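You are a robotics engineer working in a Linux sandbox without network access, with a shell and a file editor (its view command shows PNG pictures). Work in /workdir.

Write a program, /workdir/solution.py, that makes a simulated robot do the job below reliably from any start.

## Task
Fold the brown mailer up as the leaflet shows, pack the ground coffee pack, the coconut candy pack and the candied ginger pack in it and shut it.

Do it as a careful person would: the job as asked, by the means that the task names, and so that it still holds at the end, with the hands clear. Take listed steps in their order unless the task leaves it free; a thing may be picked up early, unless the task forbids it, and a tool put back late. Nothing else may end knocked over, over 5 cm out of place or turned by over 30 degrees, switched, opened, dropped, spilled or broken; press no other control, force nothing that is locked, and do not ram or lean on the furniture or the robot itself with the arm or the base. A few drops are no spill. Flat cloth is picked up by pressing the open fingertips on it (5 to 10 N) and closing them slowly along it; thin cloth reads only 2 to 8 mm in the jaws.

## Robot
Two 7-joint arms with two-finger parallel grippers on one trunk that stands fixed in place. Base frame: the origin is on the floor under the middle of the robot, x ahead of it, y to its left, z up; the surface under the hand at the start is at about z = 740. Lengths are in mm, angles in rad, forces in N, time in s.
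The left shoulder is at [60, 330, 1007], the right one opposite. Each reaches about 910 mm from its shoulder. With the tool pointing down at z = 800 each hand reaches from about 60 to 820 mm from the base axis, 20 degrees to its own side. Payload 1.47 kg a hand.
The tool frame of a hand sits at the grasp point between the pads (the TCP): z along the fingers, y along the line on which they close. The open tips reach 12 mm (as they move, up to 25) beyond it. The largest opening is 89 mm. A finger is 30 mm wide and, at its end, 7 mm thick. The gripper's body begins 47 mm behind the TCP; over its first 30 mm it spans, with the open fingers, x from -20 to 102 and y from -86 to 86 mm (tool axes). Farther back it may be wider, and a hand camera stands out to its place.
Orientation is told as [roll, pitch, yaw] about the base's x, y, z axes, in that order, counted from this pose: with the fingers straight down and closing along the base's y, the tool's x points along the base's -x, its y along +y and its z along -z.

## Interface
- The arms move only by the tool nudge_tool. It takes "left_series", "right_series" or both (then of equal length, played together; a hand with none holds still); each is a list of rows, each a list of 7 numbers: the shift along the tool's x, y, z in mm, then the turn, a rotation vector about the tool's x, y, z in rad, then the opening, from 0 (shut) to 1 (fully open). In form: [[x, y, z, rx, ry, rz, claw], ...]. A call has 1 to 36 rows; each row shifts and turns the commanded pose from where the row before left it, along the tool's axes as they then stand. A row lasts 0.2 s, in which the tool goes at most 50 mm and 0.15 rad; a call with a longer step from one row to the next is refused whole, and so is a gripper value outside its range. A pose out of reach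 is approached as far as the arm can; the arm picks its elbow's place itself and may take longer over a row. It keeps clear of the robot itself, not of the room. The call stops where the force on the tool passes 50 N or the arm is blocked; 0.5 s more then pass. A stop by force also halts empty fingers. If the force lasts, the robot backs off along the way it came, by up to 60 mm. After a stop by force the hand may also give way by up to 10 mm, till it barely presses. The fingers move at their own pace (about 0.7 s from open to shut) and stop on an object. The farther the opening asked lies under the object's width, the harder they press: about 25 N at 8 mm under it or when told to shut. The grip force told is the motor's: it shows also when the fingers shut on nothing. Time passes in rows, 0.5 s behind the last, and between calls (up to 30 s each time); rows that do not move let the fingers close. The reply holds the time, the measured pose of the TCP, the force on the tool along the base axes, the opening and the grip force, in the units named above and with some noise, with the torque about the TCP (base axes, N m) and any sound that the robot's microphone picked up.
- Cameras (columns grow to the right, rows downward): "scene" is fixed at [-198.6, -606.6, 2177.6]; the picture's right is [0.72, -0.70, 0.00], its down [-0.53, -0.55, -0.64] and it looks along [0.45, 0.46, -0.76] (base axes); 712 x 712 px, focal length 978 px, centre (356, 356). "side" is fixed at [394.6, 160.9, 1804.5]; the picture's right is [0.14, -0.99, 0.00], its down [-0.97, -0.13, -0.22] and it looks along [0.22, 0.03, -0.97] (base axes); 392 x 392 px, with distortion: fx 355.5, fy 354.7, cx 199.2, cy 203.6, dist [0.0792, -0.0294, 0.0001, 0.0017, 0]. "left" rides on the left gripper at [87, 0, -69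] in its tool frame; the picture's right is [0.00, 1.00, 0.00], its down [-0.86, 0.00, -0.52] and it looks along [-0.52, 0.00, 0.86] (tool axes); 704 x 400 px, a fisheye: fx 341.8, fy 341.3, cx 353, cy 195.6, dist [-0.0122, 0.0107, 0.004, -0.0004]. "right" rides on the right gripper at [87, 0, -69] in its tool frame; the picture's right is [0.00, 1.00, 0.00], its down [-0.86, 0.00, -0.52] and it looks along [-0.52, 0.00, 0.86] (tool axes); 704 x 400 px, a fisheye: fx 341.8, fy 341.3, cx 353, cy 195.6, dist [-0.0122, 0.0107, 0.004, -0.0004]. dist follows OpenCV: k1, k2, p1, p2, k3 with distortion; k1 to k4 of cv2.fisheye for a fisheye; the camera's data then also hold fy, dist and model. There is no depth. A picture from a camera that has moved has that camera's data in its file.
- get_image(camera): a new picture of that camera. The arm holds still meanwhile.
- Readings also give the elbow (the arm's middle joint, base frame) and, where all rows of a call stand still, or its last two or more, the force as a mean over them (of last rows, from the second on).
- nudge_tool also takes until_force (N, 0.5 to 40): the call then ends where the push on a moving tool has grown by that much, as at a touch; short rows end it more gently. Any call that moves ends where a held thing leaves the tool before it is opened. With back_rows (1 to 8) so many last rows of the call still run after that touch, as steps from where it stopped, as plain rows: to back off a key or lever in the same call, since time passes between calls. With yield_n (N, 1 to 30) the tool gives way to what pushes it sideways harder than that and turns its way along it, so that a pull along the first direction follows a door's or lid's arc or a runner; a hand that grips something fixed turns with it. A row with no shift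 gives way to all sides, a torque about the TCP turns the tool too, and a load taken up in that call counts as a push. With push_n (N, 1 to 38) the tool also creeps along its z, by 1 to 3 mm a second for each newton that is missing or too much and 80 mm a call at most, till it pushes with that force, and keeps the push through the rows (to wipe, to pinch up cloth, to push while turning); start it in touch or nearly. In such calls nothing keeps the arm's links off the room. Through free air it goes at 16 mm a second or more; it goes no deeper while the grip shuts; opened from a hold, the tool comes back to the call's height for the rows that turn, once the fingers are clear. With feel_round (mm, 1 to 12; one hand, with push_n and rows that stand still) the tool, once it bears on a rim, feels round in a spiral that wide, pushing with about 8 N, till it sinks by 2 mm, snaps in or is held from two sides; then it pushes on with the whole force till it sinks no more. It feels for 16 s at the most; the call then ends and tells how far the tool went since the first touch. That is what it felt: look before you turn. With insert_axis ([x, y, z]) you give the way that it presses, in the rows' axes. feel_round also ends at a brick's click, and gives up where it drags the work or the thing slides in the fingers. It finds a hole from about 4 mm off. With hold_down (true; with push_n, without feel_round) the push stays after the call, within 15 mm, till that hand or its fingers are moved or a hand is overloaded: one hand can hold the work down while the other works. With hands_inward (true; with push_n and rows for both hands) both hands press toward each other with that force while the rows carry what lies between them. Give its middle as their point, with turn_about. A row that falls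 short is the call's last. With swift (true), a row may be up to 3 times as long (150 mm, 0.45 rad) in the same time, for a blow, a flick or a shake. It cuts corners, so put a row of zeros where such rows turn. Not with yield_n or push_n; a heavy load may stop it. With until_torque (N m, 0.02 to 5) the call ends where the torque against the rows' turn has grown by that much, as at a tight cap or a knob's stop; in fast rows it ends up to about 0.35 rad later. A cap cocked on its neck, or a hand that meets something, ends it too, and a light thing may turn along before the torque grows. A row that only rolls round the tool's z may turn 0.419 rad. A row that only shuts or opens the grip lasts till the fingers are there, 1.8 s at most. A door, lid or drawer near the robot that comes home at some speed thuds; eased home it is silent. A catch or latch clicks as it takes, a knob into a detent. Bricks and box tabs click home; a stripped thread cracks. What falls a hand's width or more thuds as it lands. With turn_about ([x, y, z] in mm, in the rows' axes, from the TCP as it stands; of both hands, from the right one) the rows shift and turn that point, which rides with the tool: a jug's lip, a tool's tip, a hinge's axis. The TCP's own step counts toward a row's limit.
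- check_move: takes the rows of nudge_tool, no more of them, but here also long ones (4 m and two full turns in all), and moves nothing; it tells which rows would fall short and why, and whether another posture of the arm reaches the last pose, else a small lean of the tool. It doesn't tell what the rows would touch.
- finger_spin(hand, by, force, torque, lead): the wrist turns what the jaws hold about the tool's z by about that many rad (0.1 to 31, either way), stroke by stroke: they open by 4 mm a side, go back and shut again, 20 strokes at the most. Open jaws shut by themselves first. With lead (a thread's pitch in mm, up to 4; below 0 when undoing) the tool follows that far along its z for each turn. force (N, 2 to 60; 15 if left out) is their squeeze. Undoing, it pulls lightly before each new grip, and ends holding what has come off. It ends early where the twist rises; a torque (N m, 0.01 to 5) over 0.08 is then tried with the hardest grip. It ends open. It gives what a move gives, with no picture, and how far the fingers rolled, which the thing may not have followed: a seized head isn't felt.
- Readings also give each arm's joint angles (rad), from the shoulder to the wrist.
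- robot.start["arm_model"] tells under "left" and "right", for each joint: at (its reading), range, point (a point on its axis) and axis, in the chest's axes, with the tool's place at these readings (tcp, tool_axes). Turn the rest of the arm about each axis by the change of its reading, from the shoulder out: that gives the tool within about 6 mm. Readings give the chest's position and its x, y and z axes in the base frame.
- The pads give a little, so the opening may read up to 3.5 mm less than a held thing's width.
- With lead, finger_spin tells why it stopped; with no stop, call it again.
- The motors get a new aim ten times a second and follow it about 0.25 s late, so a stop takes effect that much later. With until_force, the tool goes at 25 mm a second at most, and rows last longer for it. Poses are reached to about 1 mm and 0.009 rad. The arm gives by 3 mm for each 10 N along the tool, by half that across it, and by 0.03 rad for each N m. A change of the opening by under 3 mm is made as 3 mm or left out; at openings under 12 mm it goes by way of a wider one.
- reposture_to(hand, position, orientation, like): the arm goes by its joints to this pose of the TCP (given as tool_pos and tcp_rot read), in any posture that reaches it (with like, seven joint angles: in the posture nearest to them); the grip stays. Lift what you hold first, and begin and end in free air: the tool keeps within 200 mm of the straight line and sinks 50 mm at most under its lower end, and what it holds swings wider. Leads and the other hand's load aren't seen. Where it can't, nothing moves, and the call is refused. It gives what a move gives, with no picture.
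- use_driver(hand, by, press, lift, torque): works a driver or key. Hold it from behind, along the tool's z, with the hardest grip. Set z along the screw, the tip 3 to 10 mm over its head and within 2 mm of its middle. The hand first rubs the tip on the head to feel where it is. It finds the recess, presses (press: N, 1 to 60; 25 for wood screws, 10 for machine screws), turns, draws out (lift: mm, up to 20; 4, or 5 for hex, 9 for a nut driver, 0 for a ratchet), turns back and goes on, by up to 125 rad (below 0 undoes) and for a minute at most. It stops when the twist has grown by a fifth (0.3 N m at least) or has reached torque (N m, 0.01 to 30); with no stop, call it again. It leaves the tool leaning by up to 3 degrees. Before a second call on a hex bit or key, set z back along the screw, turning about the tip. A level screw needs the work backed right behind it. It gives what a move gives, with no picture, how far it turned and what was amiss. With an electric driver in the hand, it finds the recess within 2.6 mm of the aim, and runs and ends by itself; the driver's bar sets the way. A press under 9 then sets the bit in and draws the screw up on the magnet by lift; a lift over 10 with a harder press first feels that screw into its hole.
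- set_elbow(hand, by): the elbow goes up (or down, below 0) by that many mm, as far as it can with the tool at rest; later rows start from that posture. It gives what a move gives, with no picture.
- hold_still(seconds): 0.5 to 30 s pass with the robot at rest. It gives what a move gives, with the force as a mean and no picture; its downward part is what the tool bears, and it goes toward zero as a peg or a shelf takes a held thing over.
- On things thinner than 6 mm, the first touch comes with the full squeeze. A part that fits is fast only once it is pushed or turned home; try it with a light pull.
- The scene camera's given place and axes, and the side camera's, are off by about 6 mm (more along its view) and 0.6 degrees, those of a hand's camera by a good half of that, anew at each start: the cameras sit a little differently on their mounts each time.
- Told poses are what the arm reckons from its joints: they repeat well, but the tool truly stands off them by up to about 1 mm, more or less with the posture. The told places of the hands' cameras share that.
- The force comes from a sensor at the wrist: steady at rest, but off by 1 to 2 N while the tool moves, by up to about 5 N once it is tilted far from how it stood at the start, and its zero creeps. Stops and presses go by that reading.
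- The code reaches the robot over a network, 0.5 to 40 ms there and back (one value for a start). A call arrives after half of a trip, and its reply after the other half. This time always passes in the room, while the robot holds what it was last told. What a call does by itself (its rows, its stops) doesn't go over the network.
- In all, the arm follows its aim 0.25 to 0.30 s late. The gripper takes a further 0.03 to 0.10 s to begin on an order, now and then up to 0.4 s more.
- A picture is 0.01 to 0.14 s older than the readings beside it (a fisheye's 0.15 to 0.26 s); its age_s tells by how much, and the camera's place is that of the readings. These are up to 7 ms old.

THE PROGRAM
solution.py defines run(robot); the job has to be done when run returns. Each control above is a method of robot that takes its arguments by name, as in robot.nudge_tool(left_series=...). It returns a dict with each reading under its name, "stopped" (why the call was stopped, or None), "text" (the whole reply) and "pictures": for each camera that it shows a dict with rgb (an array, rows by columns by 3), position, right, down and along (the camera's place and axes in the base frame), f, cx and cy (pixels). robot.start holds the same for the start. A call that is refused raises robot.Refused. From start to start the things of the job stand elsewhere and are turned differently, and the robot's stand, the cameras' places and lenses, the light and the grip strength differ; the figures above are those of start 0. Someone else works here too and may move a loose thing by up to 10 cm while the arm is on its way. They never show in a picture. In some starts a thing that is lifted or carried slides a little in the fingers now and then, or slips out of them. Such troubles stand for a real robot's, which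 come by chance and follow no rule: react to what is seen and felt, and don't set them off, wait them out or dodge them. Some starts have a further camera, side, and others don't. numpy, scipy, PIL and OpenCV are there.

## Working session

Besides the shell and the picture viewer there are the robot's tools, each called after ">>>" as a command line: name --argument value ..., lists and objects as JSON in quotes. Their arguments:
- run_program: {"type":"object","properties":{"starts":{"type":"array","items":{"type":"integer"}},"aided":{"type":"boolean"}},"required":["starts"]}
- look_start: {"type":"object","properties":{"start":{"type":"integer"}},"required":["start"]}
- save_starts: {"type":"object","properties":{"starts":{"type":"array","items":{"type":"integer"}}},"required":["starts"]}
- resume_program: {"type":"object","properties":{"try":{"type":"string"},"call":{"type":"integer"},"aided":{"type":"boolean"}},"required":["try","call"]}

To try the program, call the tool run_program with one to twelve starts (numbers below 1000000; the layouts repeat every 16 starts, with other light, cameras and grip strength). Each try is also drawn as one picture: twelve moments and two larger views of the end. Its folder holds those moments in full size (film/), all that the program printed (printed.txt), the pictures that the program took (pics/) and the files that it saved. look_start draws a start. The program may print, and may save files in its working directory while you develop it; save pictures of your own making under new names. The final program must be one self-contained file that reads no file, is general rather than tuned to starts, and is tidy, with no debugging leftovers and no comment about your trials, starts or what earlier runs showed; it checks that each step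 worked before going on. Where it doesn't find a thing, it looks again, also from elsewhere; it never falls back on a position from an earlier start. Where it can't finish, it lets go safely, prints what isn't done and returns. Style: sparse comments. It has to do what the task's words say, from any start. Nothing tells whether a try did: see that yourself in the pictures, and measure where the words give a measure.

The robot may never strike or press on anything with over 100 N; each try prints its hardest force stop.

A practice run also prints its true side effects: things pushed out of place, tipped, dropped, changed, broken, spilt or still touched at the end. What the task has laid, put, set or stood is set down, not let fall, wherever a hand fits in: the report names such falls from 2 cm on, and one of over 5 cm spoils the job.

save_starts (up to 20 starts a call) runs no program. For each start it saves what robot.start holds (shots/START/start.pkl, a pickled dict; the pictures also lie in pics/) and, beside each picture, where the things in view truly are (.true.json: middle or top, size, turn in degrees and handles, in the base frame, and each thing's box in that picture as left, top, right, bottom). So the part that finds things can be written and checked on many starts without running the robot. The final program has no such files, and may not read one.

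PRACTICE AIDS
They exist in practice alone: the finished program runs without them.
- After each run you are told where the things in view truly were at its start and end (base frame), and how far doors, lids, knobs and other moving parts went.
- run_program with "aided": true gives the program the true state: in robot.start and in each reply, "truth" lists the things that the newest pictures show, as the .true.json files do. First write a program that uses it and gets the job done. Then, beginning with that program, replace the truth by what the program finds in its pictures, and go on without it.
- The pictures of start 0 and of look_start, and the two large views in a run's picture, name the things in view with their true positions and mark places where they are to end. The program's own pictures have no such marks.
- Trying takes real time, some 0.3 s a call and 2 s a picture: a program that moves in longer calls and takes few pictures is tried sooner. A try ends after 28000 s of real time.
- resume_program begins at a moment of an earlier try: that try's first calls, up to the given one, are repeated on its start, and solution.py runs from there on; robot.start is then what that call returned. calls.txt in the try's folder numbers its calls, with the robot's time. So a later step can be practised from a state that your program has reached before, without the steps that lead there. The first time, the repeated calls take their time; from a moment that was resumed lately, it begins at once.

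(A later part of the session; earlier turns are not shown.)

View /workdir/pics/all_scene.png

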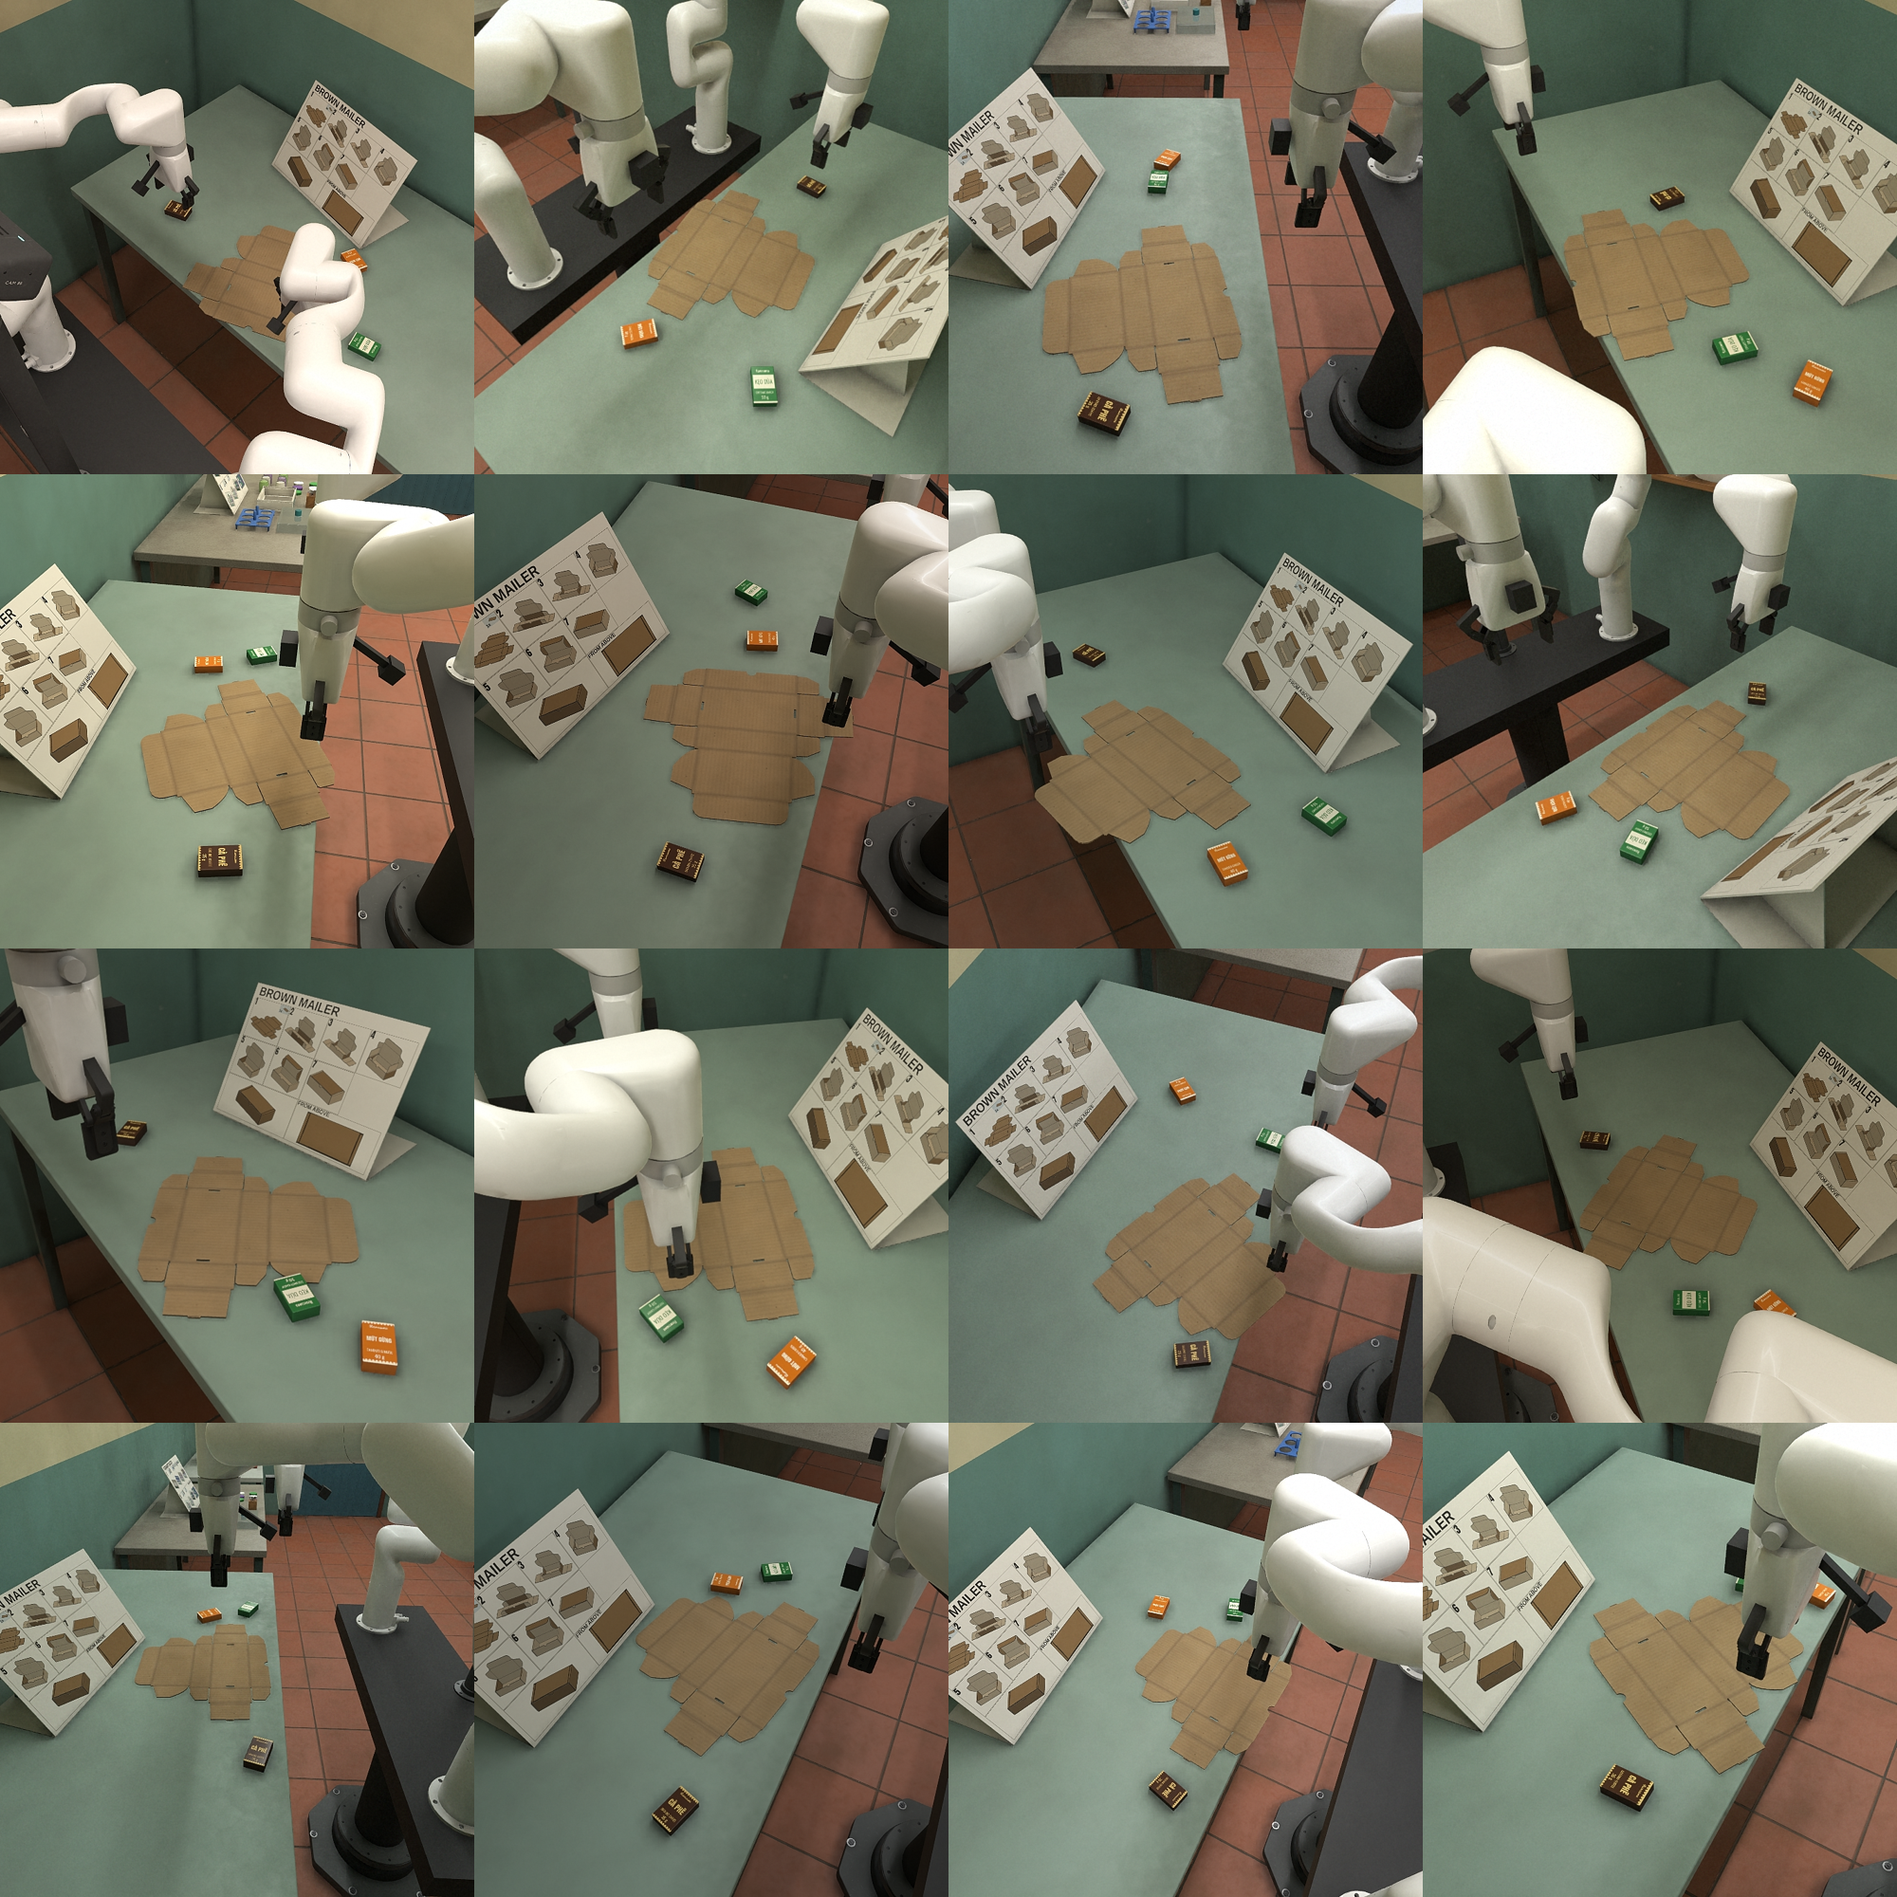

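```bash
cd /workdir; mkdir -p dev; cat > dev/cam.py <<'E'
import numpy as np, cv2, json, glob, pickle
def project(c, P):
    P=np.asarray(P,float); d=P-np.asarray(c['position'])
    x=d@np.asarray(c['right']); y=d@np.asarray(c['down']); z=d@np.asarray(c['along'])
    f=c['f']; fy=c.get('fy',f); m=c.get('model')
    if m=='fisheye':
        r=np.hypot(x,y)+1e-12; th=np.arctan2(r,z); k=c['dist']
        t=th*(1+k[0]*th**2+k[1]*th**4+k[2]*th**6+k[3]*th**8)
        u=x/r*t; v=y/r*t
    else:
        u=x/z; v=y/z
        if m:
            k1,k2,p1,p2,k3=c['dist']; r2=u*u+v*v; s=1+k1*r2+k2*r2**2+k3*r2**3
            u,v=u*s+2*p1*u*v+p2*(r2+2*u*u), v*s+p1*(r2+2*v*v)+2*p2*u*v
    return np.stack([u*f+c['cx'],v*fy+c['cy']],-1)
def warp(c,o,ex,ey,w,h,res=1.0):
    X,Y=np.meshgrid(np.arange(w)*res,np.arange(h)*res)
    P=np.asarray(o)+X[...,None]*np.asarray(ex)+Y[...,None]*np.asarray(ey)
    uv=project(c,P).astype(np.float32)
    return cv2.remap(c['rgb'],uv[...,0],uv[...,1],cv2.INTER_CUBIC)
def truth(s):
    T={}
    for f in glob.glob(f'/workdir/shots/{s}/pics/*.true.json'):
        for t in json.load(open(f))['things']: T[t['name']]=t
    return T
def start(s): return pickle.load(open(f'/workdir/shots/{s}/start.pkl','rb'))
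E
cd dev; python3 -c "
from cam import *
from PIL import Image
im=Image.open('../shots/8/pics/000_scene.png').crop((310,40,670,360)).resize((1440,1280),Image.LANCZOS); im.save('../pics/leaf.png')
s=8
d=start(s);T=truth(s);m=T['brown mailer'];a=np.radians(m['yaw'])
ex=np.array([np.cos(a),np.sin(a),0]);ey=np.array([-np.sin(a),np.cos(a),0])
o=np.array(m['centre'])-250*ex+320*ey
Image.fromarray(warp(d['pictures']['scene'],o,ex,-ey,1250,1125,0.4)).save('../pics/blank.png')
for s in range(16):
  T=truth(s);m=T['brown mailer'];a=np.radians(m['yaw'])
  R=np.array([[np.cos(a),np.sin(a),0],[-np.sin(a),np.cos(a),0],[0,0,1]])
  if s in (0,1,6,9):
   for n,t in T.items():
    if 'pivot' in t:
        f=lambda p: np.round(R@(np.array(p)-m['centre']),0)[:2]
        print(s,n[13:],f(t['centre']),'piv',f(t['pivot']),np.round(R@t['axis'],1),[f(h) for h in t.get('handles',[])],t['shut_open'],t['now'])
"
```

```text
0 right front ear [122. -77.] piv [100. -79.] [-0. -1.  0.] [array([139., -73.])] [90.0, 0.0] -0.0
0 left inner wall [-189.   -0.] piv [-163.   -0.] [0. 1. 0.] [array([-207.,    0.])] [90.0, 0.0] 0.0
0 right wall top [160.  -0.] piv [156.  -0.] [-0. -1.  0.] [] [90.0, 0.0] 0.0
0 right inner wall [189.   0.] piv [163.   0.] [-0. -1.  0.] [array([207.,  -0.])] [90.0, 0.0] 0.0
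0 right outer wall [130.   0.] piv [103.  -0.] [-0. -1.  0.] [] [90.0, 0.0] -0.0
0 front wall [ -1. -78.] piv [ -0. -52.] [-1.  0.  0.] [] [90.0, 0.0] 0.0
0 left wall top [-160.   -1.] piv [-156.    0.] [0. 1. 0.] [] [90.0, 0.0] -0.0
0 left outer wall [-130.   -0.] piv [-103.   -1.] [0. 1. 0.] [] [90.0, 0.0] -0.0
0 left front ear [-122.  -78.] piv [-100.  -79.] [0. 1. 0.] [array([-140.,  -73.])] [90.0, 0.0] -0.0
0 left back ear [-122.   76.] piv [-100.   78.] [0. 1. 0.] [array([-140.,   72.])] [90.0, 0.0] 0.0
0 left lid wing [-111.  155.] piv [-93. 152.] [0. 1. 0.] [array([-129.,  165.])] [90.0, 0.0] 0.0
1 left lid wing [-111.  155.] piv [-92. 154.] [-0.  1.  0.] [array([-128.,  166.])] [90.0, 0.0] 0.0
1 left back ear [-123.   77.] piv [-100.   79.] [-0.  1.  0.] [array([-140.,   74.])] [90.0, 0.0] 0.0
1 tuck flap [  0. 228.] piv [  1. 204.] [1. 0. 0.] [array([  0., 242.])] [90.0, 0.0] -0.0
1 lid [  0. 154.] piv [ -0. 105.] [1. 0. 0.] [] [90.0, 0.0] -0.0
1 left wall top [-160.    0.] piv [-156.    1.] [-0.  1.  0.] [] [90.0, 0.0] 0.0
1 left inner wall [-189.    0.] piv [-163.    1.] [-0.  1.  0.] [array([-207.,    1.])] [90.0, 0.0] 0.0
1 left outer wall [-130.   -0.] piv [-103.    0.] [-0.  1.  0.] [] [90.0, 0.0] -0.0
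1 back wall [ 0. 79.] piv [-0. 52.] [1. 0. 0.] [] [90.0, 0.0] -0.0
1 right inner wall [189.  -0.] piv [163.   0.] [ 0. -1.  0.] [array([208.,  -0.])] [90.0, 0.0] 0.0
1 right wall top [159.  -0.] piv [157.   0.] [ 0. -1.  0.] [] [90.0, 0.0] 0.0
6 right lid wing [111. 155.] piv [ 92. 152.] [-0. -1.  0.] [array([128., 165.])] [90.0, 0.0] 0.0
6 right back ear [122.  76.] piv [99. 78.] [-0. -1.  0.] [array([139.,  73.])] [90.0, 0.0] 0.0
6 right inner wall [188.  -1.] piv [163.  -0.] [-0. -1.  0.] [array([207.,  -0.])] [90.0, 0.0] 0.0
6 right wall top [160.  -1.] piv [155.  -1.] [-0. -1.  0.] [] [90.0, 0.0] 0.0
6 tuck flap [ -0. 227.] piv [ -1. 204.] [ 1. -0.  0.] [array([ -0., 242.])] [90.0, 0.0] -0.0
6 right outer wall [130.  -0.] piv [103.   0.] [-0. -1.  0.] [] [90.0, 0.0] -0.0
6 lid [ -1. 155.] piv [ -1. 104.] [ 1. -0.  0.] [] [90.0, 0.0] -0.0
6 left lid wing [-112.  155.] piv [-93. 153.] [0. 1. 0.] [array([-129.,  166.])] [90.0, 0.0] 0.0
6 back wall [-0. 77.] piv [-1. 52.] [ 1. -0.  0.] [] [90.0, 0.0] -0.0
6 right front ear [122. -77.] piv [ 99. -79.] [-0. -1.  0.] [array([139., -73.])] [90.0, 0.0] -0.0
6 left back ear [-123.   77.] piv [-100.   79.] [0. 1. 0.] [array([-140.,   73.])] [90.0, 0.0] 0.0
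9 left lid wing [-112.  155.] piv [-93. 153.] [-0.  1.  0.] [array([-128.,  166.])] [90.0, 0.0] 0.0
9 left back ear [-122.   77.] piv [-100.   79.] [-0.  1.  0.] [array([-139.,   73.])] [90.0, 0.0] 0.0
9 right lid wing [110. 156.] piv [ 91. 154.] [ 0. -1.  0.] [array([128., 166.])] [90.0, 0.0] 0.0
9 left inner wall [-189.   -0.] piv [-163.    0.] [-0.  1.  0.] [array([-207.,   -1.])] [90.0, 0.0] 0.0
9 left wall top [-160.    0.] piv [-156.    0.] [-0.  1.  0.] [] [90.0, 0.0] -0.0
9 left outer wall [-130.   -0.] piv [-103.    0.] [-0.  1.  0.] [] [90.0, 0.0] -0.0
9 right back ear [122.  77.] piv [100.  80.] [ 0. -1.  0.] [array([140.,  73.])] [90.0, 0.0] 0.0
9 tuck flap [ -1. 228.] piv [ -1. 204.] [1. 0. 0.] [array([ -0., 243.])] [90.0, 0.0] -0.0
9 lid [ -1. 155.] piv [  0. 105.] [1. 0. 0.] [] [90.0, 0.0] -0.0
9 back wall [-0. 79.] piv [ 0. 52.] [1. 0. 0.] [] [90.0, 0.0] -0.0
9 right outer wall [130.   0.] piv [103.   1.] [ 0. -1.  0.] [] [90.0, 0.0] -0.0
```

View /workdir/pics/leaf.png

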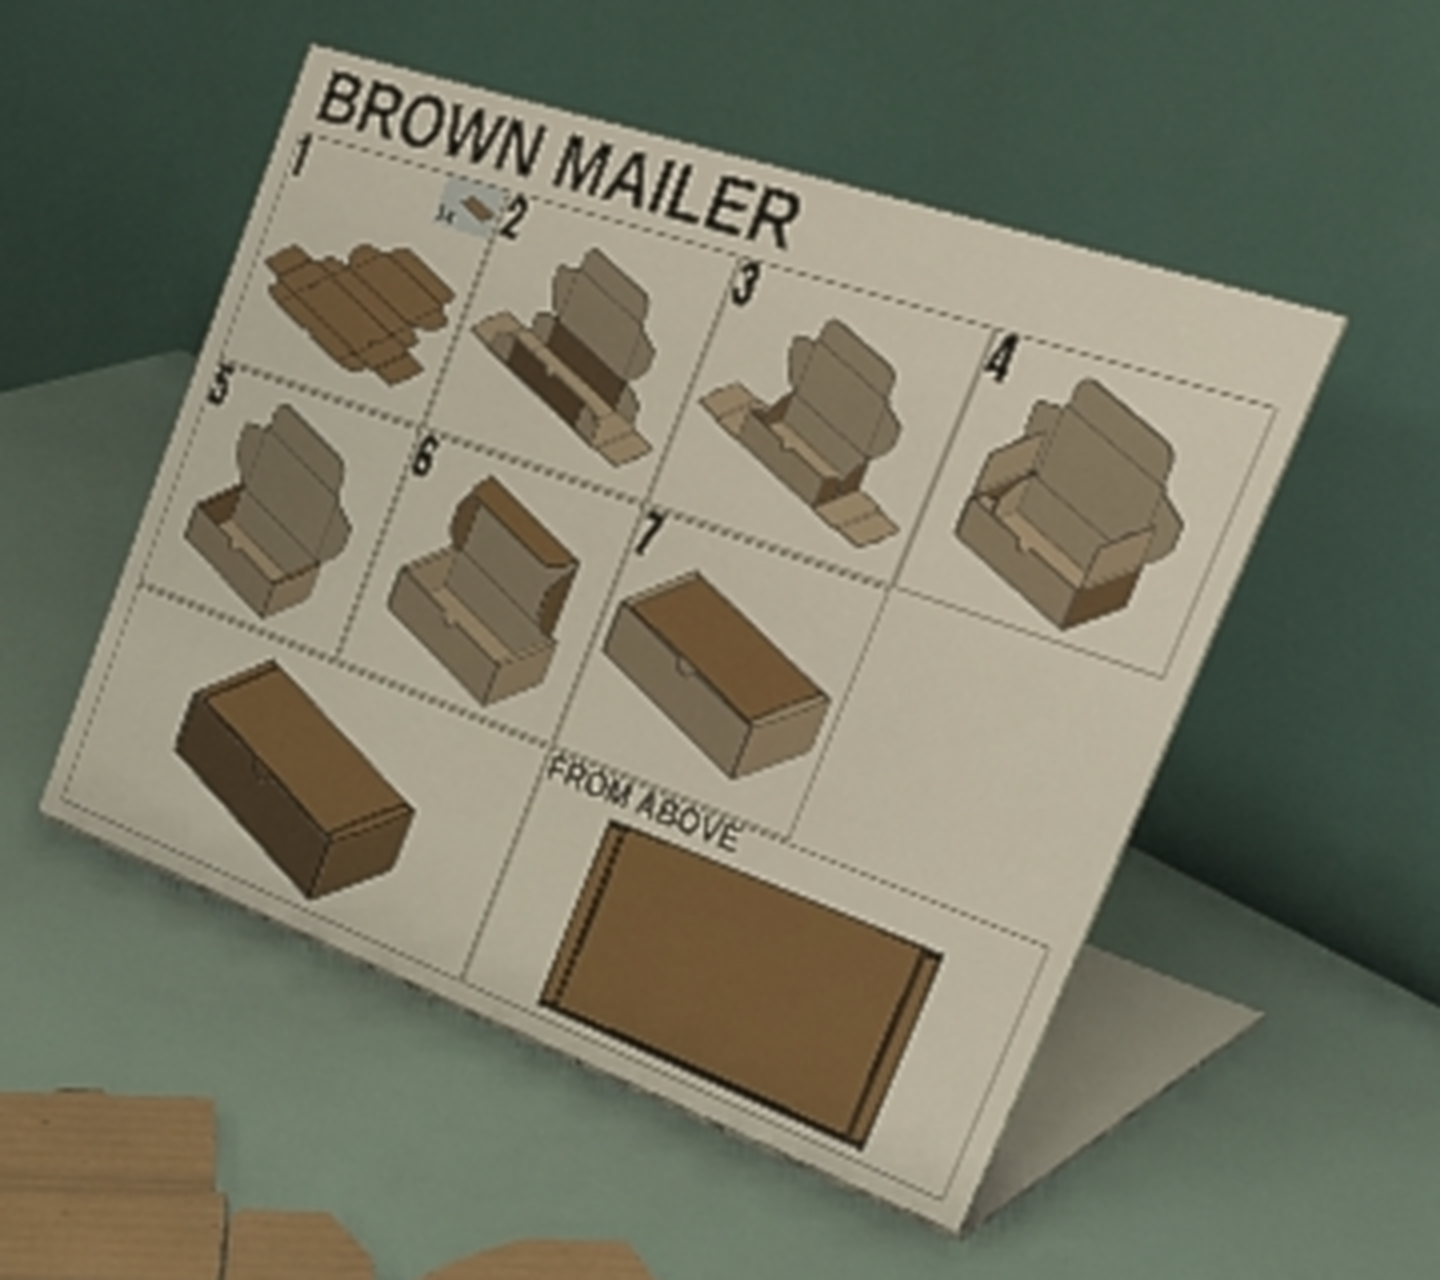

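View /workdir/pics/blank.png

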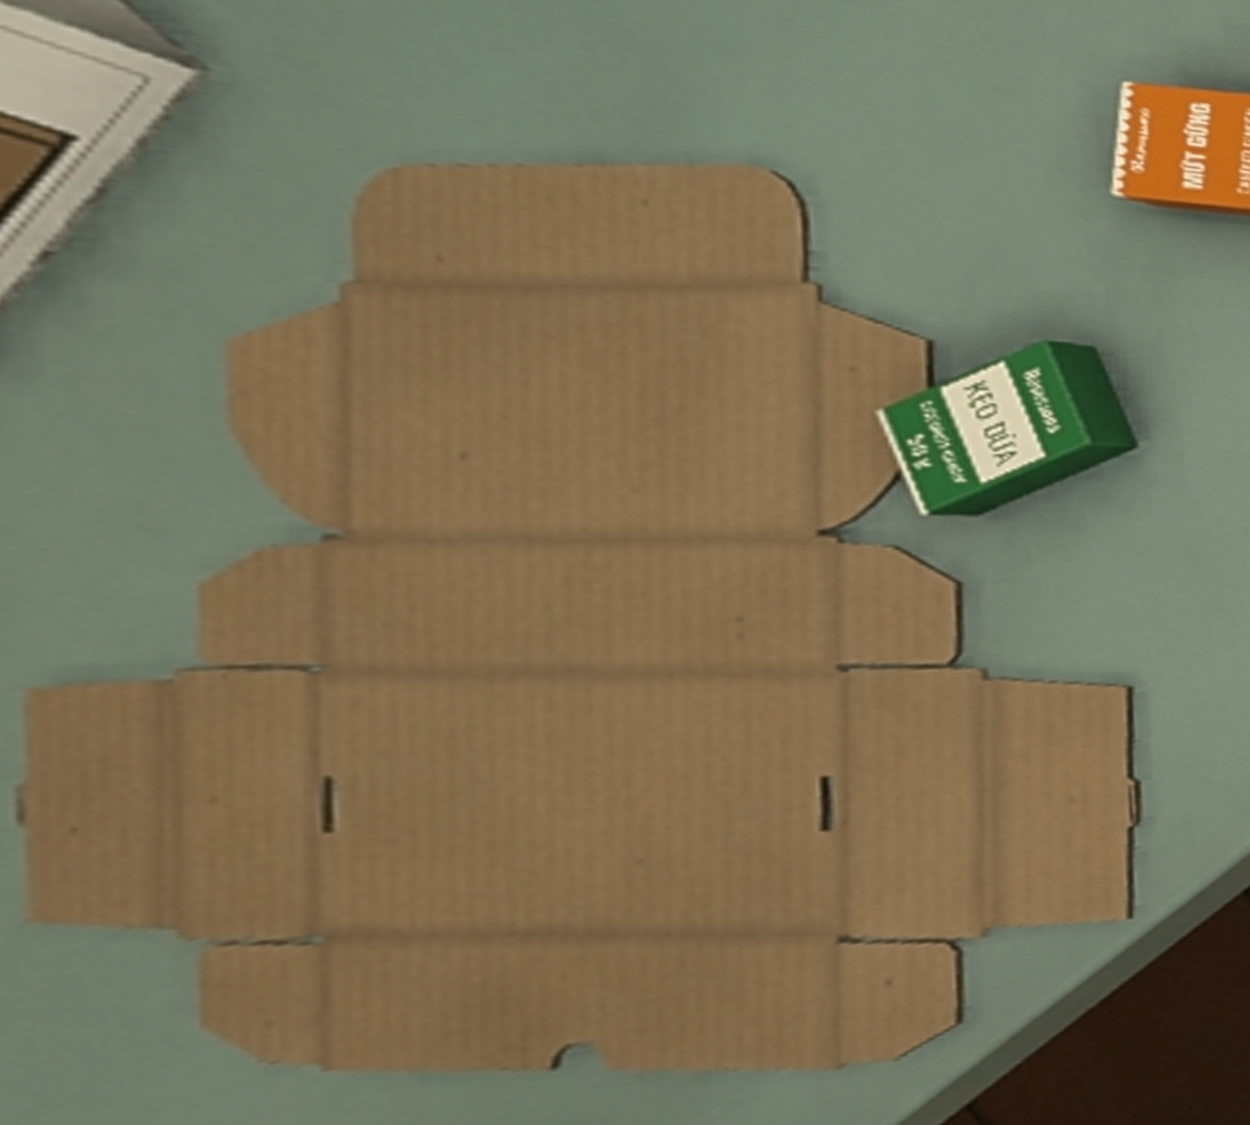

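```bash
cd /workdir; cat > dev/lib0.py <<'E'
import numpy as np, cv2, pickle
from scipy.spatial.transform import Rotation as Rot
np.set_printoptions(precision=1, suppress=True, linewidth=200)
R0 = np.diag([-1., 1., -1.])
Z = np.array([0, 0, 1.])
rad = np.radians
def V(*a): return np.array(a, float)
def unit(v): v = np.asarray(v, float); return v / np.linalg.norm(v)
def rot(axis, deg): return Rot.from_rotvec(unit(axis) * rad(deg)).as_matrix()
def frame(z, x=None, y=None):
    z = unit(z)
    if x is None: x = np.cross(y, z)
    x = unit(np.asarray(x, float) - z * (np.asarray(x, float) @ z))
    return np.column_stack([x, np.cross(z, x), z])
class Bot:
    def __init__(s, robot):
        s.r = robot; s.last = robot.start; s.T = {}; s.n = 0
        s.cmd = {}; s.claw = {}
        s.note(robot.start)
        for h in ('left', 'right'):
            s.sync(h); s.claw[h] = min(1, s.last[h + '_gripper_width'] / 88.9)
    def note(s, r):
        s.last = {**s.last, **r}; s.n += 1
        tr = r.get('truth') or []
        if isinstance(tr, dict): tr = tr['things']
        for t in tr: s.T[t['name'].replace('brown mailer ', '')] = t
        s.fresh = [t['name'].replace('brown mailer ', '') for t in tr]
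        return r
    def pose(s, h):
        return np.array(s.last[h + '_tool_pos'], float), Rot.from_euler('xyz', s.last[h + '_tcp_rot']).as_matrix() @ R0
    def force(s, h): return np.array(s.last[h + '_wrist_force'])
    def sync(s, h): s.cmd[h] = s.pose(h)
    def move(s, left=None, right=None, step=40, turn=0.13, hold=0, **kw):
        ways = {h: (w if isinstance(w, list) else [w]) for h, w in (('left', left), ('right', right)) if w is not None}
        rows = {h: [] for h in ways}; cur = {h: (*s.cmd[h], s.claw[h]) for h in ways}
        for i in range(max(map(len, ways.values()))):
            tg = {}; n = 1
            for h, w in ways.items():
                t = tuple(w[min(i, len(w) - 1)]) + (None,)
                tg[h] = tuple(cur[h][k] if t[k] is None else t[k] for k in range(3))
                n = max(n, np.linalg.norm(tg[h][0] - cur[h][0]) / step, Rot.from_matrix(cur[h][1].T @ tg[h][1]).magnitude() / turn)
            n = int(np.ceil(n - 1e-6))
            for h in ways:
                p, R, c = cur[h]; dv = Rot.from_matrix(R.T @ tg[h][1]).as_rotvec() / n; dp = (tg[h][0] - p) / n
                for k in range(n):
                    rows[h].append([*map(float, R.T @ dp), *map(float, dv), float(tg[h][2])])
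                    R = R @ Rot.from_rotvec(dv).as_matrix()
                cur[h] = tg[h]
        for h in ways: rows[h] += [[0, 0, 0, 0, 0, 0, float(cur[h][2])]] * hold
        N = len(next(iter(rows.values())))
        for i in range(0, N, 36):
            r = s.note(s.r.nudge_tool(**{h + '_series': rows[h][i:i + 36] for h in ways}, **kw))
            if r['stopped']: break
        for h in ways:
            s.claw[h] = cur[h][2]
            if r['stopped'] or 'push_n' in kw: s.sync(h)
            else: s.cmd[h] = cur[h][:2]
        if r['stopped']: print('  stop:', r['stopped'])
        return r
    def pic(s, cam):
        return s.note(s.r.get_image(camera=cam))['pictures'][cam]
    def st(s, tag=''):
        print(f"[{s.n - 1}] {tag} t={s.last['t']:.0f}", *[f"{h[0]}: p{s.pose(h)[0]} e{s.pose(h)[0] - s.cmd[h][0]} F{s.force(h)} w{s.last[h + '_gripper_width']}" for h in ('left', 'right')])
    def ang(s, tag='', cams=('scene',)):
        fr = set()
        for c in cams: s.pic(c); fr |= set(s.fresh)
        m = s.T['brown mailer']
        ab = lambda n: ''.join(w[0] for w in n.split())
        print(f'[{s.n - 1}]', tag, m['centre'], m['yaw'], m['tilt'], {ab(n): s.T[n]['now'] for n in sorted(fr) if 'now' in s.T[n]})
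    def box(s):
        m = s.T['brown mailer']; a = rad(m['yaw'])
        return V(*m['centre'][:2], 740), rot(Z, m['yaw'])
E
cat > dev/e1.py <<'E'
def run(robot):
    b = Bot(robot)
    print(robot.start['truth'] if False else list(b.T))
    o, B = b.box()
    b.move(right=(V(600, -330, 800), R0, 1))
    print(b.last['text']); print(list(b.last['pictures']))
    for c in (1, .75, .5, .25, .1, 0):
        b.move(right=(V(600, -330, 775), R0, c), hold=3)
        r = b.move(right=(V(600, -330, 740), R0, c), until_force=3, step=2)
        b.st(f'touch {c}')
    print(r['text'])
    b.move(right=(V(600, -330, 800), R0, 0))
    b.st()
    b.move(right=(V(500, -100, 950), R0, 0), left=(V(500, 120, 950), frame(V(0, -1, -0.3), x=V(0, 0, 1)), 1))
    b.st(); b.pic('left')
    b.move(right=(V(500, -100, 950), rot(Z, 90) @ R0, 0), hold=2)
    b.st(); b.pic('left'); b.pic('right')
    b.move(right=(V(500, -100, 950), rot(Z, 90) @ R0, .5), hold=4)
    b.pic('left')
    b.move(right=(V(500, -100, 950), rot(Z, 90) @ R0, 1), hold=4)
    b.pic('left')
    b.move(right=(V(500, -300, 950), R0, 1), left=(o + V(0, 0, 200), frame(V(-.5, 0, -.86), y=V(0, 1, 0)), 1))
    b.st(); b.pic('left')
    b.ang('', ('scene', 'side'))
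E
cat > dev/mk.sh <<'E'
#!/bin/bash
cd /workdir/dev; cat "$@" > ../solution.py; python3 -m py_compile ../solution.py && echo ok
E
chmod +x dev/mk.sh; dev/mk.sh lib0.py e1.py
```

```text
ok
```

>>> run_program --starts '[7]' --aided true

```text
start 7: the program ran to its end; ended at 40 s after 27 calls; force stops 0; side effects: none; picture: runs/002_start7/film.png
truly, at the start (base frame, mm): brown mailer middle [572.0, 72.0, 741.0], turned -87.0 degrees; ground coffee pack middle [580.0, 370.0, 751.0], turned 35.0 degrees; brown mailer inside top [576.0, 72.0, 743.0], turned -87.0 degrees; coconut candy pack middle [694.0, -144.0, 751.0], turned -159.0 degrees; candied ginger pack middle [524.0, -211.0, 751.0], turned 161.0 degrees; brown mailer left inner wall middle [564.0, 261.0, 741.0], turned to 0.0 degrees (shut 90.0, open 0.0); brown mailer left wall top middle [565.0, 232.0, 741.0], turned to -0.0 degrees (shut 90.0, open 0.0); brown mailer left back ear middle [644.0, 198.0, 741.0], turned to 0.0 degrees (shut 90.0, open 0.0); brown mailer left outer wall middle [567.0, 202.0, 741.0], turned to -0.0 degrees (shut 90.0, open 0.0); brown mailer left lid wing middle [722.0, 190.0, 741.0], turned to 0.0 degrees (shut 90.0, open 0.0); brown mailer left front ear middle [490.0, 191.0, 741.0], turned to -0.0 degrees (shut 90.0, open 0.0); brown mailer back wall middle [650.0, 76.0, 741.0], turned to -0.0 degrees (shut 90.0, open 0.0); brown mailer lid middle [727.0, 79.0, 741.0], turned to -0.0 degrees (shut 90.0, open 0.0); brown mailer front wall middle [495.0, 69.0, 741.0], turned to 0.0 degrees (shut 90.0, open 0.0); brown mailer right front ear middle [501.0, -53.0, 741.0], turned to -0.0 degrees (shut 90.0, open 0.0); brown mailer tuck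 flap middle [799.0, 82.0, 741.0], turned to -0.0 degrees (shut 90.0, open 0.0)
truly, at the end (base frame, mm): brown mailer middle [572.0, 72.0, 741.0], turned -87.0 degrees; ground coffee pack middle [580.0, 370.0, 751.0], turned 35.0 degrees; brown mailer inside top [576.0, 72.0, 743.0], turned -87.0 degrees; coconut candy pack middle [694.0, -144.0, 751.0], turned -159.0 degrees; candied ginger pack middle [524.0, -211.0, 751.0], turned 161.0 degrees; brown mailer front wall middle [495.0, 69.0, 741.0], turned to 0.0 degrees (shut 90.0, open 0.0); brown mailer back wall middle [650.0, 76.0, 741.0], turned to -0.0 degrees (shut 90.0, open 0.0); brown mailer right outer wall middle [578.0, -58.0, 741.0], turned to -0.0 degrees (shut 90.0, open 0.0); brown mailer left outer wall middle [567.0, 202.0, 741.0], turned to -0.0 degrees (shut 90.0, open 0.0); brown mailer right front ear middle [501.0, -53.0, 741.0], turned to -0.0 degrees (shut 90.0, open 0.0); brown mailer right back ear middle [654.0, -47.0, 741.0], turned to 0.0 degrees (shut 90.0, open 0.0); brown mailer left front ear middle [490.0, 191.0, 741.0], turned to -0.0 degrees (shut 90.0, open 0.0); brown mailer left back ear middle [644.0, 198.0, 741.0], turned to 0.0 degrees (shut 90.0, open 0.0); brown mailer lid middle [727.0, 79.0, 741.0], turned to -0.0 degrees (shut 90.0, open 0.0); brown mailer right wall top middle [579.0, -88.0, 741.0], turned to 0.0 degrees (shut 90.0, open 0.0); brown mailer left wall top middle [565.0, 232.0, 741.0], turned to -0.0 degrees (shut 90.0, open 0.0)
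truly, parts that move: brown mailer left inner wall turns from 90 (shut) to 0 (open) degrees: 0 at the start, 0 to 0 on the way, 0 at the end; brown mailer left wall top turns from 90 (shut) to 0 (open) degrees: -0 at the start, -0 to -0 on the way, -0 at the end; brown mailer left back ear turns from 90 (shut) to 0 (open) degrees: 0 at the start, 0 to 0 on the way, 0 at the end; brown mailer left outer wall turns from 90 (shut) to 0 (open) degrees: -0 at the start, -0 to -0 on the way, -0 at the end; brown mailer left lid wing turns from 90 (shut) to 0 (open) degrees: 0 at the start, 0 to 0 on the way, 0 at the end; brown mailer left front ear turns from 90 (shut) to 0 (open) degrees: -0 at the start, -0 to -0 on the way, -0 at the end; brown mailer back wall turns from 90 (shut) to 0 (open) degrees: -0 at the start, -0 to -0 on the way, -0 at the end; brown mailer lid turns from 90 (shut) to 0 (open) degrees: -0 at the start, -0 to -0 on the way, -0 at the end
s asked; the commanded pose now lies on the row's line, as far along as the tool got
[9] touch 0.25 t=18 l: p[615.7 249.5 984.5] e[0. 0. 0.] F[0.2 0.  0.1] w88.8 r: p[ 599.7 -330.6  765. ] e[0. 0. 0.] F[-0.1  0.   0.3] w22.0
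  stop: stopped in row 8 (right hand): the force on the tool changed by as much as was asked; the commanded pose now lies on the row's line, as far along as the tool got
[11] touch 0.1 t=21 l: p[615.7 249.5 984.5] e[0. 0. 0.] F[0. 0. 0.] w88.8 r: p[ 600.2 -329.8  765. ] e[0. 0. 0.] F[0.3 0.  0.3] w8.0
  stop: stopped in row 8 (right hand): the force on the tool changed by as much as was asked; the commanded pose now lies on the row's line, as far along as the tool got
[13] touch 0 t=25 l: p[615.7 249.6 984.5] e[0.  0.1 0. ] F[-0.2  0.1  0. ] w88.8 r: p[ 600.2 -329.7  764.1] e[0. 0. 0.] F[0.2 0.1 0. ] w0.0
t: 24.6
left_tool_pos: [615.7, 249.6, 984.5]
left_tcp_rot: [0.0, 0.0, 0.0]
left_wrist_force: [-0.2, 0.1, 0.0]
left_torque: [-0.02, -0.01, 0.0]
left_gripper_width: 88.8
left_grip_force: 0.1
left_joint angles: [-0.506, 0.4, 0.794, 1.599, -0.295, 1.269, -2.803]
left_elbow: [207.2, 368.9, 1263.1]
right_tool_pos: [600.2, -329.7, 764.1]
right_tcp_rot: [0.0, -0.002, 0.0]
right_wrist_force: [0.2, 0.1, 0.0]
right_torque: [-0.01, 0.03, 0.0]
right_gripper_width: 0.0
right_grip_force: 22.5
right_joint angles: [2.334, -0.792, -2.232, 1.901, -0.822, 0.874, -2.613]
right_elbow: [250.1, -468.8, 1189.9]
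right joints allow a turn about the tool's z of: [4.538, -0.524]
chest position: [-0.1, -0.0, 1007.0]
chest axes: [[1.0, 0.0, 0.0], [0.0, 1.0, 0.0], [0.0, 0.0, 1.0]]
stopped in row 8 (right hand): the force on the tool changed by as much as was asked; the commanded pose now lies on the row's line, as far along as the tool got
[14]  t=26 l: p[615.8 249.5 984.5] e[0.1 0.  0. ] F[0.1 0.  0. ] w88.8 r: p[ 599.2 -330.   800.1] e[-0.8  0.   0.1] F[-0.1  0.2 -0.1] w0.0
[15]  t=29 l: p[499.5 120.4 949.8] e[-0.5  0.4 -0.2] F[-1.6  0.6 -0.3] w88.8 r: p[ 499.8 -100.6  950.2] e[-0.2 -0.6  0.2] F[ 0.1  0.4 -0.2] w0.0
[17]  t=32 l: p[499.7 120.7 949.8] e[-0.3  0.7 -0.2] F[-1.4  0.8 -0.1] w88.8 r: p[ 499.8 -101.   950. ] e[-0.2 -1.   0. ] F[0. 0. 0.] w0.0
[24]  t=40 l: p[572.   71.8 939.5] e[ 0.  -0.2 -0.5] F[-0.1 -0.9  0.2] w88.8 r: p[ 435.9 -291.3  949.6] e[-64.1   8.7  -0.4] F[0.  0.2 0.1] w88.8
[27]  [572.0, 72.0, 741.0] -87.0 0 {'bw': -0.0, 'fw': 0.0, 'lbe': 0.0, 'lfe': -0.0, 'low': -0.0, 'lwt': -0.0, 'l': -0.0, 'rbe': 0.0, 'rfe': -0.0, 'row': -0.0, 'rwt': 0.0}
```

```bash
cd /workdir; ls runs/002_start7 runs/002_start7/*/; cut -c1-260 runs/002_start7/printed.txt | head -42; head -c 1200 runs/002_start7/calls.txt; cat > dev/mont.py <<'E'
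import sys
from PIL import Image
out=sys.argv[1]; cols=int(sys.argv[2]); sc=float(sys.argv[3]); ims=[Image.open(f).convert('RGB') for f in sys.argv[4:]]
ims=[i.resize((int(i.width*sc),int(i.height*sc)),Image.LANCZOS) for i in ims]
w=max(i.width for i in ims);h=max(i.height for i in ims)
W=Image.new('RGB',(w*cols,h*((len(ims)+cols-1)//cols)))
for k,i in enumerate(ims): W.paste(i,((k%cols)*w,(k//cols)*h))
W.save(out)
E
python3 dev/mont.py pics/m.png 2 1 $(ls runs/002_start7/pics/*.png | grep -v 000_ | grep -E 'left|right')
```

```text
runs/002_start7:
calls.txt
film
film.png
pics
printed.txt
solution.py

runs/002_start7/film/:
00_0s.png
01_7s.png
02_7s.png
03_12s.png
04_18s.png
05_25s.png
06_25s.png
07_32s.png
08_40s.png
09_40s.png
10_40s.png
11_40s.png

runs/002_start7/pics/:
000_left.json
000_left.png
000_right.json
000_right.png
000_scene.json
000_scene.png
000_side.json
000_side.png
020_left.json
020_left.png
023_left.json
023_left.png
024_right.json
024_right.png
026_left.json
026_left.png
028_left.json
028_left.png
031_left.json
031_left.png
032_scene.json
032_scene.png
033_side.json
033_side.png
['brown mailer', 'ground coffee pack', 'inside', 'coconut candy pack', 'candied ginger pack', 'left inner wall', 'left wall top', 'left back ear', 'left outer wall', 'left lid wing', 'left front ear', 'back wall', 'lid', 'front wall', 'right front ear', 'tuck 
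t: 2.4
left_tool_pos: [615.7, 249.6, 984.6]
left_tcp_rot: [0.0, 0.0, 0.0]
left_wrist_force: [0.1, 0.0, 0.0]
left_torque: [0.0, 0.02, 0.0]
left_gripper_width: 88.8
left_grip_force: 0.0
left_joint angles: [-0.506, 0.4, 0.794, 1.599, -0.295, 1.269, -2.803]
left_elbow: [207.2, 368.9, 1263.1]
right_tool_pos: [600.3, -329.7, 800.0]
right_tcp_rot: [0.002, 0.0, 0.0]
right_wrist_force: [0.5, 0.2, 0.2]
right_torque: [-0.04, 0.05, 0.0]
right_gripper_width: 88.8
right_grip_force: 0.1
right_joint angles: [2.339, -0.686, -2.234, 1.906, -0.689, 0.899, -2.688]
right_elbow: [236.2, -453.0, 1213.1]
right joints allow a turn about the tool's z of: [4.538, -0.524]
chest position: [-0.1, 0.1, 1007.0]
chest axes: [[1.0, 0.0, 0.0], [0.0, 1.0, -0.0001], [0.0, 0.0001, 1.0]]
[]
  stop: stopped in row 14 (right hand): the force on the tool changed by as much as was asked; the commanded pose now lies on the row's line, as far along as the tool got
[3] touch 1 t=7 l: p[615.7 249.6 984.5] e[0.  0.1 0. ] F[0.1 0.  0. ] w88.8 r: p[ 599.9 -329.6  752.1] e[0. 0. 0.] F[ 0.  -0.1  0.4] w88.8
  stop: stopped in row 10 (right hand): the force on the tool changed by as much as was asked; the commanded pose now lies on the row's line, as far along as the tool got
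[5] touch 0.75 t=11 l: p[615.7 249.6 984.5] e[0.  0.1 0. ] F[-0.1 -0.1  0.1] w88.8 r: p[ 600.  -330.3  759.4] e[0. 0. 0.] F[0.2 0.  0.1] w66.8
  stop: stopped in row 8 (right hand): the force on the tool changed by as much as was asked; the commanded pose now lies on the row's line, as far along as the tool got
[7] touch 0.5 t=14 l: p[615.7 249.6 984.5] e[0.  0.1 0. ] F[ 0.1 -0.2  0.1] w88.8 r: p[ 600.2 -329.5  763.6] e[0. 0. 0.] F[0.2 0.1 0.1] w44.0
  stop: stopped in row 7 (right hand): the force on the tool changed by as much as was asked; the commanded pose now lies on the row's line, as far along as the tool got
[9] touch 0.25 t=18 l: p[615.7 249.5 984.5] e[0. 0. 0.] F[0.2 0.  0.1] w88.8 r: p[ 599.7 -330.6  765. ] e[0. 0. 0.] F[-0.1  0.   0.3] w22.0
  stop: stopped in row 8 (right hand): the force on the tool changed by as much as was asked; the commanded pose now lies on the row's line, as far along as the tool got
[11] touch 0.1 t=21 l: p[615.7 249.5 984.5] e[0. 0. 0.] F[0. 0. 0.] w88.8 r: p[ 600.2 -329.8  765. ] e[0. 0. 0.] F[0.3 0.  0.3] w8.0
  stop: stopped in row 8 (right hand): the force on the tool changed by as much as was asked; the commanded pose now lies on the row's line, as far along as the tool got
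[13] touch 0 t=25 l: p[615.7 249.6 984.5] e[0.  0.1 0. ] F[-0.2  0.1  0. ] w88.8 r: p[ 600.2 -329.7  764.1] e[0. 0. 0.] F[0.2 0.1 0. ] w0.0
t: 24.6
left_tool_pos: [615.7, 249.6, 984.5]
left_tcp_rot: [0.0, 0.0, 0.0]
left_wrist_force: [-0.2, 0.1, 0.0]
left_torque: [-0.02, -0.01, 0.0]
left_gripper_width: 88.8
left_grip_force: 0.1
left_joint angles: [-0.506, 0.4, 0.794, 1.599, -0.295, 1.269, -2.803]
1 2.4 s nudge_tool
2 3.8 s nudge_tool
3 7.1 s nudge_tool
4 8.4 s nudge_tool
5 11.0 s nudge_tool
6 12.3 s nudge_tool
7 14.4 s nudge_tool
8 15.8 s nudge_tool
9 17.8 s nudge_tool
10 19.1 s nudge_tool
11 21.1 s nudge_tool
12 22.5 s nudge_tool
13 24.6 s nudge_tool
14 25.5 s nudge_tool
15 29.1 s nudge_tool
16 29.1 s get_image
17 32.0 s nudge_tool
18 32.1 s get_image
19 32.1 s get_image
20 34.1 s nudge_tool
21 34.1 s get_image
22 36.0 s nudge_tool
23 36.1 s get_image
24 39.6 s nudge_tool
25 39.6 s get_image
26 39.7 s get_image
27 39.7 s get_image
```

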